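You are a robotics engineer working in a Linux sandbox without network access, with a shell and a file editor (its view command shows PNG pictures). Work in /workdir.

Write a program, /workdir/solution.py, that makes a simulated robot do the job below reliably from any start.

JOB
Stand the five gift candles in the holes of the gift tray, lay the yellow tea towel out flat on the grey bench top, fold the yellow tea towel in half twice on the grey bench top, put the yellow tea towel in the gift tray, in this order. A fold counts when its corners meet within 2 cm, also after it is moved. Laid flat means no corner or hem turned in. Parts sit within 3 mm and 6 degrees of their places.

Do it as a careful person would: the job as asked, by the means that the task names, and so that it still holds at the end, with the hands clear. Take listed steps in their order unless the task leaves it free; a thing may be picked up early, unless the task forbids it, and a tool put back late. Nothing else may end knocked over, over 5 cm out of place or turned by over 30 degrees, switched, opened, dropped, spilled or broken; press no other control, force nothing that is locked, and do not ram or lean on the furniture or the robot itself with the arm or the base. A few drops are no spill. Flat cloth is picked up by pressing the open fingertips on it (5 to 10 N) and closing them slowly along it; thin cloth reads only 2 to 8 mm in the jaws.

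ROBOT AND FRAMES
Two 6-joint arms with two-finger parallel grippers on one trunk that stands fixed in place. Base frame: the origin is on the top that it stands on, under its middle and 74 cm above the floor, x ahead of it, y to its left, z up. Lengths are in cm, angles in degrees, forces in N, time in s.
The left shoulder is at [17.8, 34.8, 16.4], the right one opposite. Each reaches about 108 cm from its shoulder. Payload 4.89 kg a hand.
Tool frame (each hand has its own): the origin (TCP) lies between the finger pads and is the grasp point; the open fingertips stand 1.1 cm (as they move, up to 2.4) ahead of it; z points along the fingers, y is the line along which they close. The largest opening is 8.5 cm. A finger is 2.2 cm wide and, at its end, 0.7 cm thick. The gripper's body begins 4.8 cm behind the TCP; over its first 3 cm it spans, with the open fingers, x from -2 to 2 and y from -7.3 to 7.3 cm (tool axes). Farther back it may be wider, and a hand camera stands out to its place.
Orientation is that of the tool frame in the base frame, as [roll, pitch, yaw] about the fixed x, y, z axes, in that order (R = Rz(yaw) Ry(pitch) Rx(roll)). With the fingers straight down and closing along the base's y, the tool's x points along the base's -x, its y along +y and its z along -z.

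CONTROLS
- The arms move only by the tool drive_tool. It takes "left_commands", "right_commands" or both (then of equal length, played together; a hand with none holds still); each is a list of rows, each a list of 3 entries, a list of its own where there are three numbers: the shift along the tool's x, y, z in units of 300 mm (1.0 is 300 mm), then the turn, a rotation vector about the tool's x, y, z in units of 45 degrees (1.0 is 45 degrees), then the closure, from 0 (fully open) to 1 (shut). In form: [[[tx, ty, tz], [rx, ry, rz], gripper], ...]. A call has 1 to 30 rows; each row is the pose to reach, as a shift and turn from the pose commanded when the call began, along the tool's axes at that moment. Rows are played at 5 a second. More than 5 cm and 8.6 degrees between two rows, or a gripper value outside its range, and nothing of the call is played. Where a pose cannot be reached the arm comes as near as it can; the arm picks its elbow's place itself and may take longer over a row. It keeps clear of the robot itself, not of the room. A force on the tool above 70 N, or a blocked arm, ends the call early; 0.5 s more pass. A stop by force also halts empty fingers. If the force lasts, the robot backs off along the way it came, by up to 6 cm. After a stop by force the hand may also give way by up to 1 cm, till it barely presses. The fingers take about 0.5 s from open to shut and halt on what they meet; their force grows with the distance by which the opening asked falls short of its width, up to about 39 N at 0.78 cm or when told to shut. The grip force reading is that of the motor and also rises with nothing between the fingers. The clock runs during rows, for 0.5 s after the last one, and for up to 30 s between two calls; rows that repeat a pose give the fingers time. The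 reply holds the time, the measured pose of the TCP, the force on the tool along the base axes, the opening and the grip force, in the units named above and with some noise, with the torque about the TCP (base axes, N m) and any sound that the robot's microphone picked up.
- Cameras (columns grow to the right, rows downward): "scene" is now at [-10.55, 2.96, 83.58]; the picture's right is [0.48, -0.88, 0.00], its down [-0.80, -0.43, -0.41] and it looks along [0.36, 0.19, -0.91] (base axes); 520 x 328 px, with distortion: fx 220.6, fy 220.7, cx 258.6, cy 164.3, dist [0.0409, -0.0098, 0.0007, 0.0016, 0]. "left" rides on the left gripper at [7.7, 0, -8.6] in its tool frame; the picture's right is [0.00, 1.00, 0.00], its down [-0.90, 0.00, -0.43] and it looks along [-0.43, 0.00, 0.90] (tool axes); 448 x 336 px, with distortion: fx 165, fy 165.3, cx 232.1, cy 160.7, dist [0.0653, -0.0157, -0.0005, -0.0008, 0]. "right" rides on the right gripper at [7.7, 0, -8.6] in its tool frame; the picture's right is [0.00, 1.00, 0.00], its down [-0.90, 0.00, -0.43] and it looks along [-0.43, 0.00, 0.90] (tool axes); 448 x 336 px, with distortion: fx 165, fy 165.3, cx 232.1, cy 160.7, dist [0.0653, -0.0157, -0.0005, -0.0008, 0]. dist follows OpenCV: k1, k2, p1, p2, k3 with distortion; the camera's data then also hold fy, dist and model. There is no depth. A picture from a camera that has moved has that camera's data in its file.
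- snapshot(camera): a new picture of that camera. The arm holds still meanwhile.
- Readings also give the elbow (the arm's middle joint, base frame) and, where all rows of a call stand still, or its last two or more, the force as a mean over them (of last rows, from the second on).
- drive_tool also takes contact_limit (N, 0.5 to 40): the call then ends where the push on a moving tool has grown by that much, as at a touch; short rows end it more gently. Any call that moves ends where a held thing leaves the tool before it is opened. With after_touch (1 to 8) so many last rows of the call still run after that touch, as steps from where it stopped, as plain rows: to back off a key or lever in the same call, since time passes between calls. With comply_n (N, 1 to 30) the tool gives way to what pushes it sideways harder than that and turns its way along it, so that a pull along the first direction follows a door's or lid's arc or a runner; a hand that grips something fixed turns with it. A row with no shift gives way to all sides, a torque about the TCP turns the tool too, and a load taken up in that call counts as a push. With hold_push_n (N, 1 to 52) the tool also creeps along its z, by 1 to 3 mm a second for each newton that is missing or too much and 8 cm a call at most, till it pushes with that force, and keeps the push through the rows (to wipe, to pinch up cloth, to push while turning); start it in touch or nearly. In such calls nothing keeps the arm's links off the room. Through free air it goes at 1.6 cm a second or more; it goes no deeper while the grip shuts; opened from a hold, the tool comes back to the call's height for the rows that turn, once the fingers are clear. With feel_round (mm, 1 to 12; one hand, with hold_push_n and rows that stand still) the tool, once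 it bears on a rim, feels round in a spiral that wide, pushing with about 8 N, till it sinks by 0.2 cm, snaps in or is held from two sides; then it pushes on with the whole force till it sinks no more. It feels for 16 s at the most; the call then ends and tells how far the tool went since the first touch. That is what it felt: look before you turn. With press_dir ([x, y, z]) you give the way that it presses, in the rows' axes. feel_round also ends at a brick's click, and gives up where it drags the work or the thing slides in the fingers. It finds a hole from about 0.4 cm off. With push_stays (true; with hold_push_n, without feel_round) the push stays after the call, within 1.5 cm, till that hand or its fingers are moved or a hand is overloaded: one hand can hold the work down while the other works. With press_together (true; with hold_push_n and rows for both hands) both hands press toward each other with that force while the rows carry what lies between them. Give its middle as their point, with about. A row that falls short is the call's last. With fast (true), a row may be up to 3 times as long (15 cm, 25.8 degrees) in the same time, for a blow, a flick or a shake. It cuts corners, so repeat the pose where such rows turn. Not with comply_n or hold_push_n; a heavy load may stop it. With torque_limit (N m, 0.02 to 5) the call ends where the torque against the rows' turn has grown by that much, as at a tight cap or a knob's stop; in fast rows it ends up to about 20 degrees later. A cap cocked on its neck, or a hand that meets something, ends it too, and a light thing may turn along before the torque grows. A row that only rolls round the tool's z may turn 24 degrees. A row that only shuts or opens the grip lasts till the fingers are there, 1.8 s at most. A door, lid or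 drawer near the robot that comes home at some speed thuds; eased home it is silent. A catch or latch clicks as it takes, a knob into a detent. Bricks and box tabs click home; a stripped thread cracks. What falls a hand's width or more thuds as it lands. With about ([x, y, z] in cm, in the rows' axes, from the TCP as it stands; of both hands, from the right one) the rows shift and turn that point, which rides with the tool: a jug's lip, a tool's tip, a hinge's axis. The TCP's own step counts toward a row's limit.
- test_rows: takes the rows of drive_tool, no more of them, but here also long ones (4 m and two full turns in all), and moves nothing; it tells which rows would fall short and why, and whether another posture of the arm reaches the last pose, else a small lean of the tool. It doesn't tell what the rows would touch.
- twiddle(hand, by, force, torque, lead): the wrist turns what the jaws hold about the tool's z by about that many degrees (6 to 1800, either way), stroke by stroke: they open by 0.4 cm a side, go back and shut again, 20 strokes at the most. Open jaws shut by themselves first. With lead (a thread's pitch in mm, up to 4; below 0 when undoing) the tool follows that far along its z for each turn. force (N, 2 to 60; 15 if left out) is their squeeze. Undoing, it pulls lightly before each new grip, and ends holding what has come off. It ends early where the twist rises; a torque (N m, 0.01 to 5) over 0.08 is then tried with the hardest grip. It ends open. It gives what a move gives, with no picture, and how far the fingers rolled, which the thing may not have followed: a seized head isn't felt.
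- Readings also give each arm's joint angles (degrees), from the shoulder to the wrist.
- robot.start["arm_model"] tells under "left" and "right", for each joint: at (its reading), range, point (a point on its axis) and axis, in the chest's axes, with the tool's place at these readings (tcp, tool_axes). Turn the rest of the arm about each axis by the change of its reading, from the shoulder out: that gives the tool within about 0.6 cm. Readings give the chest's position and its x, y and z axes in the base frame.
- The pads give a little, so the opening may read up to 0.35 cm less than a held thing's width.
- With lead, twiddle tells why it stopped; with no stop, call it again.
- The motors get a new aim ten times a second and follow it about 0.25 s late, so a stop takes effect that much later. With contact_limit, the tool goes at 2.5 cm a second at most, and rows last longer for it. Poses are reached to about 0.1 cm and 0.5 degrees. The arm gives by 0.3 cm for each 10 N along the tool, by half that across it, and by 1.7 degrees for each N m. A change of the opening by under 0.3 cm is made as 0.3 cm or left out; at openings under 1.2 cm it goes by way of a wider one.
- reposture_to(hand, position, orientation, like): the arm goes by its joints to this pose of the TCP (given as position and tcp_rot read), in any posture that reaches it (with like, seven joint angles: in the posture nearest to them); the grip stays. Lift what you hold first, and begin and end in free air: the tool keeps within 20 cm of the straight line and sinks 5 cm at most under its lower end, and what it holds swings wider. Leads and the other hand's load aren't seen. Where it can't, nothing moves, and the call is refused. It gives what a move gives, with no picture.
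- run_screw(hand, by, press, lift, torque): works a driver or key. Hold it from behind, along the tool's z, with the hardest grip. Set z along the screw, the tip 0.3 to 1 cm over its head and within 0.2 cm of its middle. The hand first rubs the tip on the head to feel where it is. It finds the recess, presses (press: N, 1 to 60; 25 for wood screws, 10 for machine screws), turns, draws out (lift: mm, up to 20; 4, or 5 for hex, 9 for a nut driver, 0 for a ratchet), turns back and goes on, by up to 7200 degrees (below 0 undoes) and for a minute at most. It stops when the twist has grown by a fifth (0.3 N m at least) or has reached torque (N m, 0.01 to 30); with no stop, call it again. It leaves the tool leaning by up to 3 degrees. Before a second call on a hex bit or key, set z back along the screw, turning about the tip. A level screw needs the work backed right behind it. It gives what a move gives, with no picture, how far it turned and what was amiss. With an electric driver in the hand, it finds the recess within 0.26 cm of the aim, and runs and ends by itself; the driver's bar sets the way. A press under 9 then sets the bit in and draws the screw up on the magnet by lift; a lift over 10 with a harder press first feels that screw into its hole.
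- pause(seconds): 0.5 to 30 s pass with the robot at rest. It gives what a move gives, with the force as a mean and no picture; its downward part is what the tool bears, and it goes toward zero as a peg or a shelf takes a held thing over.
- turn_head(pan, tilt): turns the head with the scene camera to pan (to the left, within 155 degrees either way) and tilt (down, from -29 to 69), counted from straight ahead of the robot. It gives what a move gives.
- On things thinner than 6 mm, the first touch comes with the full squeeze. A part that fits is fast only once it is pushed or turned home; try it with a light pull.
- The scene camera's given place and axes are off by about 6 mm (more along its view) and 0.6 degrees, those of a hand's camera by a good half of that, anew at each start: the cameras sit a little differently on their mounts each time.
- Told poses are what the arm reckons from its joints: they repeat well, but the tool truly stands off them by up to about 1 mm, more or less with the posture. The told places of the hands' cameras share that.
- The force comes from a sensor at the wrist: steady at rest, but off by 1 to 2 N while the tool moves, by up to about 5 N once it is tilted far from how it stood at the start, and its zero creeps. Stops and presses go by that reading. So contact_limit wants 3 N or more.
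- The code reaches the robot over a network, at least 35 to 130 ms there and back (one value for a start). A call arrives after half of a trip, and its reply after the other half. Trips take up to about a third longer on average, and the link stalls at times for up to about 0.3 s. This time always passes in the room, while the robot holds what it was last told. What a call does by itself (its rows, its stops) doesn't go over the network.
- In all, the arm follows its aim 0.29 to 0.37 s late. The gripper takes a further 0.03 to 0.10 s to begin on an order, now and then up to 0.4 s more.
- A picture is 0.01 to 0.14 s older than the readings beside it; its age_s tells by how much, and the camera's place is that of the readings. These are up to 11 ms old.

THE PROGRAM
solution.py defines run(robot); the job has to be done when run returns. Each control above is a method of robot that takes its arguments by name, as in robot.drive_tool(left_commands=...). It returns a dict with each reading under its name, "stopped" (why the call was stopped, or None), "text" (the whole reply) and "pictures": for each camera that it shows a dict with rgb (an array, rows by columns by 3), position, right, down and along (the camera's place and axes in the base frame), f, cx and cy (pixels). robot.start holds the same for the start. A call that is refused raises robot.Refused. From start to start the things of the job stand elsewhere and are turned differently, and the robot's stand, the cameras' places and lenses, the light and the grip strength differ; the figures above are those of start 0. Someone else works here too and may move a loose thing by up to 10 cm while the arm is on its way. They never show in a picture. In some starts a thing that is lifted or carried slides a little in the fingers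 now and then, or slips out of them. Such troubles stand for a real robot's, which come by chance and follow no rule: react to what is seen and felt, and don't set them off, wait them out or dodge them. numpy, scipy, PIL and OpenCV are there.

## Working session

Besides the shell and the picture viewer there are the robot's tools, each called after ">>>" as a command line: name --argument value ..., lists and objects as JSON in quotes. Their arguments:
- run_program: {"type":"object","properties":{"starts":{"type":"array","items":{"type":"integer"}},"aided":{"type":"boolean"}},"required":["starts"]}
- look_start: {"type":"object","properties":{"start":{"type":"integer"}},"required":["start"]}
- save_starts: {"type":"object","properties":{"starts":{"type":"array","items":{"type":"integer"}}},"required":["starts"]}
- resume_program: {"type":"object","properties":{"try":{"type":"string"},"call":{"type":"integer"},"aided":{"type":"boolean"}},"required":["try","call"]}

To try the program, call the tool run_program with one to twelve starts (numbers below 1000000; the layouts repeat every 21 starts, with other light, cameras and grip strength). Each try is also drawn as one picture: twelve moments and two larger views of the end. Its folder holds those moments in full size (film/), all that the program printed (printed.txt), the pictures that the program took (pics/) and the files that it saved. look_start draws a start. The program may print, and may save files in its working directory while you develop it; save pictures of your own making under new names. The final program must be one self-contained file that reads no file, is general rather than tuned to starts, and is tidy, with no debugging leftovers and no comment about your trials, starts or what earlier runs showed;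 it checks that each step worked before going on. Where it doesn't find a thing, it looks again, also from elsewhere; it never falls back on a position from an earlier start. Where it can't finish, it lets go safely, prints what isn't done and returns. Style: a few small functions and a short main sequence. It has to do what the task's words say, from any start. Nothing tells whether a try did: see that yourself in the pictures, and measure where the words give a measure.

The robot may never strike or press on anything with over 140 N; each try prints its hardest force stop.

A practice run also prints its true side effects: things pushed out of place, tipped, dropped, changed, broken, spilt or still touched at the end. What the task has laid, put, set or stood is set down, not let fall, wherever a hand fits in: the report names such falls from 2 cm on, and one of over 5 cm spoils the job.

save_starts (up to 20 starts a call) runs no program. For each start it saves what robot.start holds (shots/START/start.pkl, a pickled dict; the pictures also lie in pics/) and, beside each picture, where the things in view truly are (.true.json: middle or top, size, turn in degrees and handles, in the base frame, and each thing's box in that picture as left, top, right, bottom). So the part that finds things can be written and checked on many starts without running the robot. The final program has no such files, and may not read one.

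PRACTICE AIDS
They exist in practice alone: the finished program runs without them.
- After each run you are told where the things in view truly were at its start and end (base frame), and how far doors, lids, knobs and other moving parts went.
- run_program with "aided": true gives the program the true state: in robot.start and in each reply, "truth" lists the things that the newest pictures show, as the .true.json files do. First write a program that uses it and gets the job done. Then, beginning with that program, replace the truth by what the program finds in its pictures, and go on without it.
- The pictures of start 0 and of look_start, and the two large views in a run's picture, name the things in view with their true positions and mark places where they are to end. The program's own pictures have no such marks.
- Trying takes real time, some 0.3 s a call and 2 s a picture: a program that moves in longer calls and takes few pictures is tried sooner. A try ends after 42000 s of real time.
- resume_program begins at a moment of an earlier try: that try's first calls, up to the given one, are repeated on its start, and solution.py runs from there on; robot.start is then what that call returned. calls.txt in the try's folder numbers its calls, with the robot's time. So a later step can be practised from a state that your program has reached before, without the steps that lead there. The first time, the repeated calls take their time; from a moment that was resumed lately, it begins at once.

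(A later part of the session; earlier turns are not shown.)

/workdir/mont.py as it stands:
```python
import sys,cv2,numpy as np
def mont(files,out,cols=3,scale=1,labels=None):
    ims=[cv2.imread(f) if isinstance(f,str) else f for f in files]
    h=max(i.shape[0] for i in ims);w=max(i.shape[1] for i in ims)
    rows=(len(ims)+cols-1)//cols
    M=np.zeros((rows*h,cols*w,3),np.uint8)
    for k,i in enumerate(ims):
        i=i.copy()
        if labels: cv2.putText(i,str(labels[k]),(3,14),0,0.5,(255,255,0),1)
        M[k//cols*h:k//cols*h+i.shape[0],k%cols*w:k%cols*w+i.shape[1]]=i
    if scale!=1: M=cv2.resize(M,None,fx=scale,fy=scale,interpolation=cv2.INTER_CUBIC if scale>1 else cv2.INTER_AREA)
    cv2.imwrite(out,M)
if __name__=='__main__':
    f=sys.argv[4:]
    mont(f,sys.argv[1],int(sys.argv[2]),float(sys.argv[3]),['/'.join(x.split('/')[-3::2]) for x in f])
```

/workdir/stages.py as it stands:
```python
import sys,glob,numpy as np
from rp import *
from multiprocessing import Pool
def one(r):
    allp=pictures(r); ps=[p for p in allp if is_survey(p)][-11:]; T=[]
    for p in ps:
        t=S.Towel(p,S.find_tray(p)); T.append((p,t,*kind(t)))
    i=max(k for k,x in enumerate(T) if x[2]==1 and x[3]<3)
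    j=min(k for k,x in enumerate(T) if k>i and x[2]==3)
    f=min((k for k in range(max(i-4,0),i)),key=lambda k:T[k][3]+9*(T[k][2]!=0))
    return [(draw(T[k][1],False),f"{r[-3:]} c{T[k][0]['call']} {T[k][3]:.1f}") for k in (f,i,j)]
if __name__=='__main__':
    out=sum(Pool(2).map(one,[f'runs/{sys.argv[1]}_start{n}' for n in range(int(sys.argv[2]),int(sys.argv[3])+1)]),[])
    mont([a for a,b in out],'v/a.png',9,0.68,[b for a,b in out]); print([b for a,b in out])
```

```bash
cd /workdir; cat > m86.py <<'E'
import numpy as np,itertools
D={
343:((31.6,15.0,128),[(29.3,27.9),(34.3,31.7),(24.5,24.1),(19.6,20.2),(14.8,16.4)],[[28.7,-1.0,0.9],[29.3,-1.0,0.9],[28.9,-0.9,1.1],[28.1,-0.8,0.9]]),
344:((32.7,16.5,13),[(43.9,19.0),(45.3,13.0),(46.8,7.0),(42.6,25.1),(41.1,31.2)],[[40.5,5.6,0.6],[40.1,5.8,1.4],[40.7,6.1,1.4],[40.4,5.7,0.8]]),
345:((33.5,17.7,13),[(44.6,20.2),(46.1,14.1),(42.1,32.2),(43.4,26.2),(47.4,8.1)],[[41.2,7.0,0.8],[41.4,7.1,0.9],[41.0,6.9,1.1],[41.1,7.0,0.6]]),
346:((26.8,16.3,12),[(36.8,24.7),(38.1,18.5),(40.5,6.4),(39.3,12.5),(35.6,30.7)],[[34.2,5.2,0.9],[34.4,5.7,0.9],[34.0,5.5,1.1],[33.7,5.2,0.7]]),
347:((35.9,17.4,10),[(46.2,25.6),(48.4,13.3),(47.3,19.4),(49.4,7.1),(45.2,31.6)],[[43.5,6.3,0.8],[43.1,6.2,0.7],[42.8,5.7,0.6],[43.1,6.3,1.0]]),
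348:((31.2,16.7,109),[(33.2,29.6),(27.4,27.5),(39.1,31.7),(21.5,25.5),(15.7,23.5)],[[23.4,2.7,1.1],[23.6,2.7,0.6],[23.6,2.3,0.7],[23.8,2.3,1.0]]),
349:((33.2,18.1,107),[(35.8,30.9),(23.9,27.4),(41.8,32.6),(29.9,29.2),(18.0,25.6)],[[24.5,4.4,0.9],[25.1,4.1,1.0],[25.0,4.3,1.1],[24.3,4.7,0.8]]),
350:((34.7,19.5,88),[(35.0,30.9),(41.1,30.9),(28.8,31.2),(22.5,31.4),(47.3,30.7)],[[22.1,8.8,1.0],[22.2,9.2,0.8],[22.2,9.2,0.7],[22.2,9.5,1.5]]),
351:((32.9,16.6,78),[(47.6,25.2),(35.5,27.9),(41.5,26.5),(23.3,30.5),(29.4,29.2)],[[18.8,8.7,0.8],[18.9,8.4,0.9],[19.3,8.8,1.1],[19.0,8.9,0.6]]),
352:((30.0,17.8,79),[(32.1,29.0),(44.3,26.8),(38.1,27.9),(26.0,30.2),(19.9,31.3)],[[16.7,9.4,1.3],[16.2,9.3,0.6],[16.3,9.3,0.8],[16.5,8.4,1.5]]),
353:((30.3,19.7,100),[(34.4,32.1),(28.2,31.1),(16.0,29.0),(40.5,33.3),(22.1,30.1)],[[20.2,7.1,1.5],[19.7,7.4,0.6],[20.0,6.7,0.8],[20.4,6.6,1.5]]),
354:((34.9,15.5,89),[(47.6,26.8),(41.4,26.8),(29.0,27.1),(35.2,27.0),(22.8,27.2)],[[22.3,4.8,0.6],[23.0,5.0,1.4],[22.8,4.5,1.2],[22.5,4.7,1.2]]),
}
for s,((x,y,a),C,K) in D.items():
    def err(a):
        c,n=np.cos(np.radians(a)),np.sin(np.radians(a)); H=np.array([[x+11.5*c-6.2*k*n,y+11.5*n+6.2*k*c] for k in range(-2,3)])
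        return np.linalg.norm(np.array(C)[:,None]-H,axis=2).min(0).max()
    print(s,'candles',round(min(err(a+d) for d in np.linspace(-.5,.5,11)),2),round(err(a),2),'corners',round(max(np.linalg.norm(np.subtract(p,q)) for p,q in itertools.combinations(K,2)),2))
E
python3 m86.py; SOL=bak/final_086.py python3 stages.py 086 343 354; python3 - <<'E'
import cv2,numpy as np
a,b=cv2.imread('/workdir/v/s1.png'),cv2.imread('/workdir/v/s2.png'); cv2.imwrite('/workdir/v/b.png',np.vstack([a,b]))
E
cat runs/086_start34{3,4}/printed.txt; diff solution.py runs/086_start343/solution.py && echo same
```

```text
343 candles 0.07 0.11 corners 1.22
344 candles 0.11 0.11 corners 0.96
345 candles 0.13 0.25 corners 0.52
346 candles 0.1 0.21 corners 0.88
347 candles 0.12 0.13 corners 0.94
348 candles 0.05 0.12 corners 0.6
349 candles 0.09 0.16 corners 1.02
350 candles 0.13 0.24 corners 0.87
351 candles 0.13 0.22 corners 0.6
352 candles 0.12 0.2 corners 1.31
353 candles 0.18 0.18 corners 1.39
354 candles 0.09 0.13 corners 1.08
['343 c304 0.6', '343 c338 0.7', '343 c375 0.7', '344 c337 0.7', '344 c356 0.7', '344 c397 0.6', '345 c270 0.6', '345 c289 0.7', '345 c326 0.5', '346 c316 0.6', '346 c344 0.7', '346 c381 0.6', '347 c1039 0.8', '347 c1079 0.6', '347 c1122 0.6', '348 c542 0.8', '348 c561 0.6', '348 c603 0.7', '349 c318 0.6', '349 c358 0.7', '349 c395 0.6', '350 c355 0.7', '350 c389 0.6', '350 c429 0.5', '351 c286 0.6', '351 c321 0.7', '351 c363 0.9', '352 c517 1.0', '352 c546 0.5', '352 c583 0.6', '353 c426 0.7', '353 c463 0.5', '353 c500 0.6', '354 c577 0.6', '354 c608 0.9', '354 c648 0.6']
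Looking at the candles anew: stopped in row 5 (left hand): the held thing left the tool; the commanded pose is now the measured one
same
```

View /workdir/v/a.png

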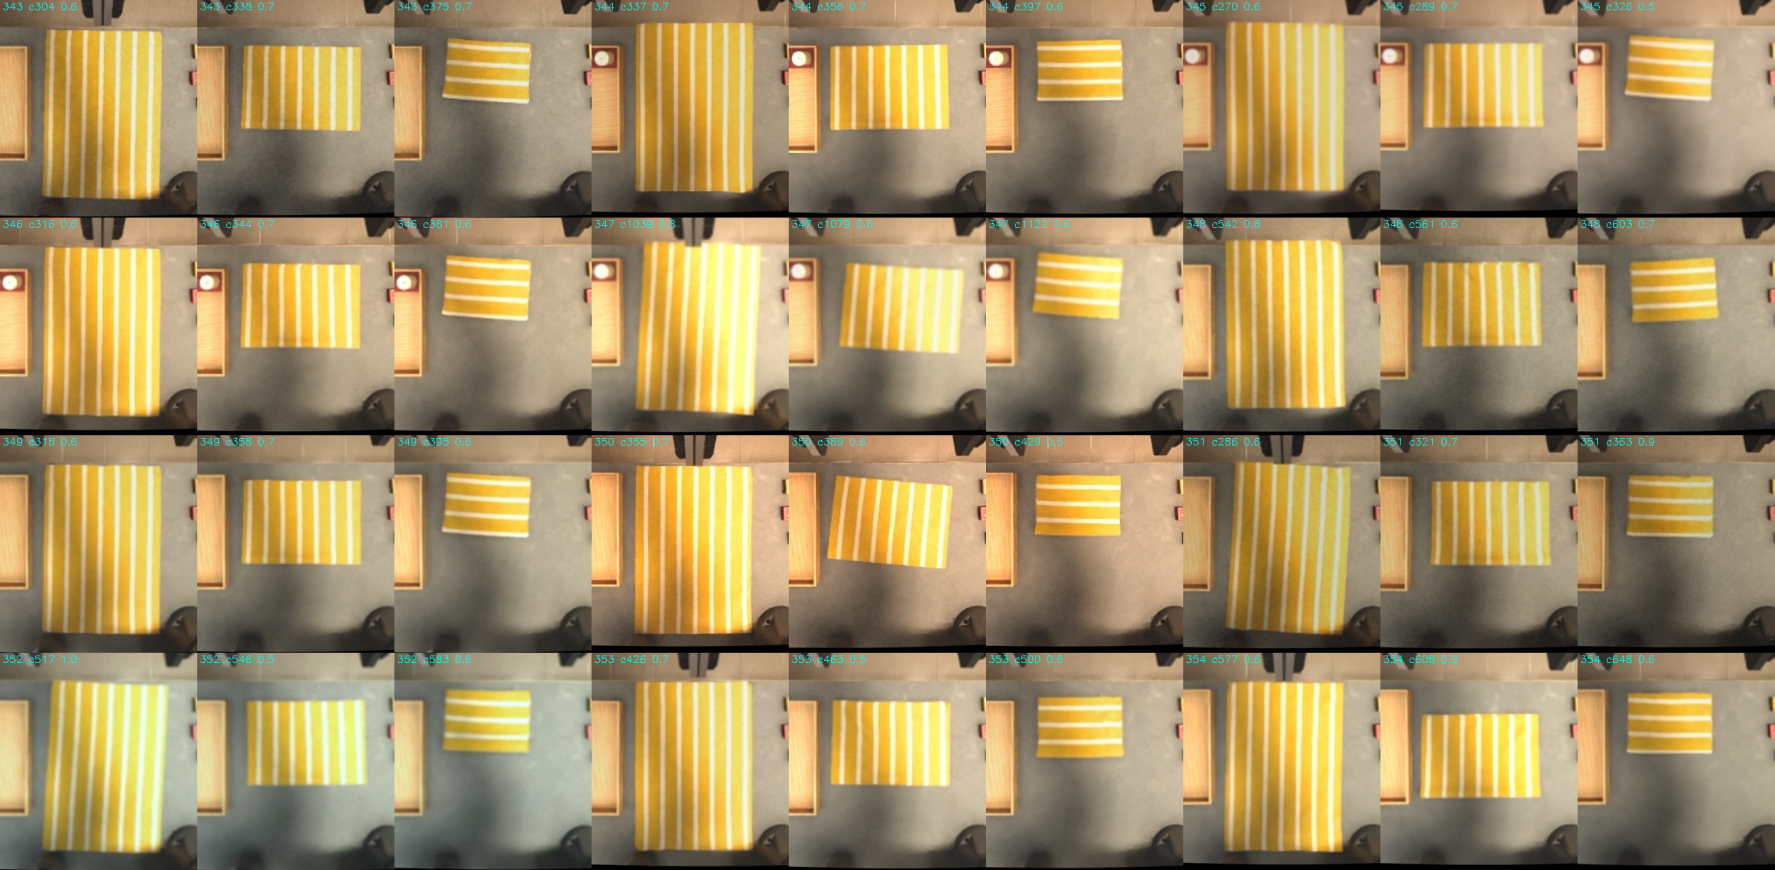

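View /workdir/v/b.png

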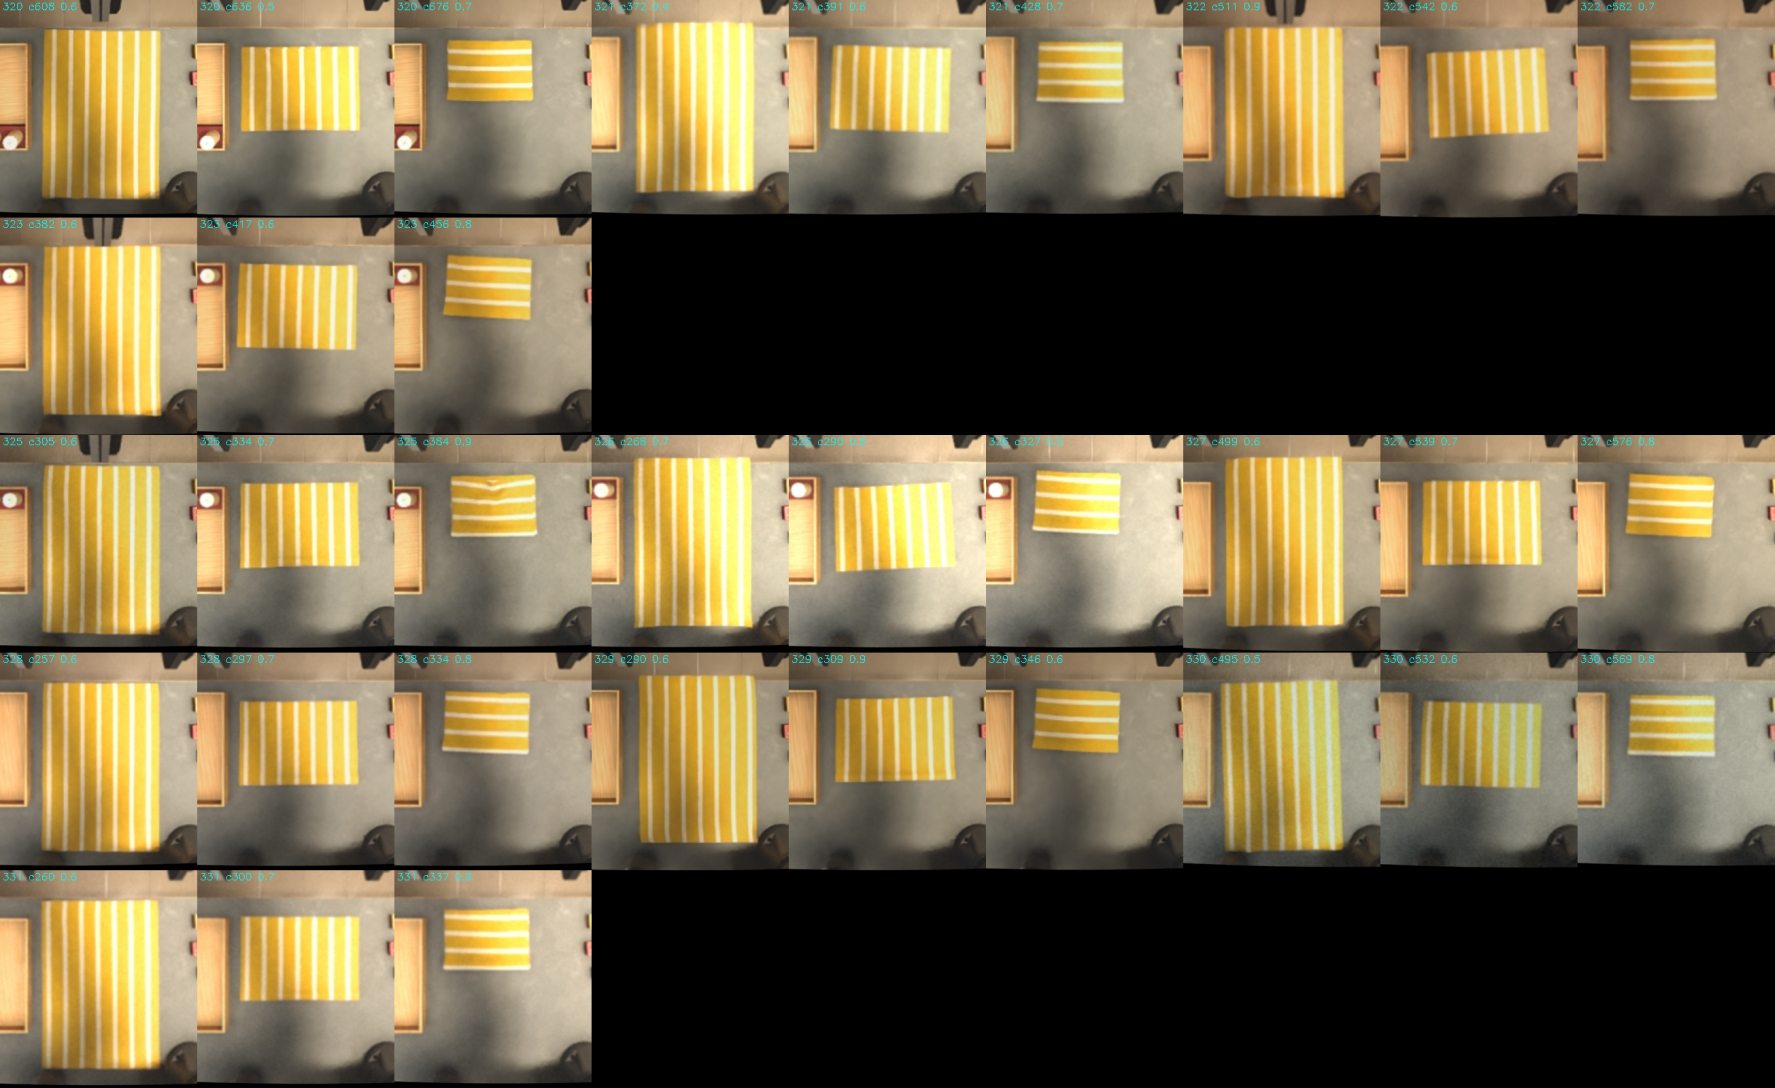

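```bash
cd /workdir; cat > en.py <<'E'
import sys,glob
from mont import mont
fs=[];ls=[]
for n in range(int(sys.argv[2]),int(sys.argv[3])+1):
    f=sorted(glob.glob(f'runs/{sys.argv[1]}_start{n}/pics/*.png'),key=lambda f:int(f.split('/')[-1].split('_')[0]))[-3]
    import cv2; fs.append(cv2.imread(f)[:230,90:380]); ls.append(n)
mont(fs,'v/e.png',4,1.5,ls)
E
python3 en.py 086 343 354
```

```text
(no output)
```

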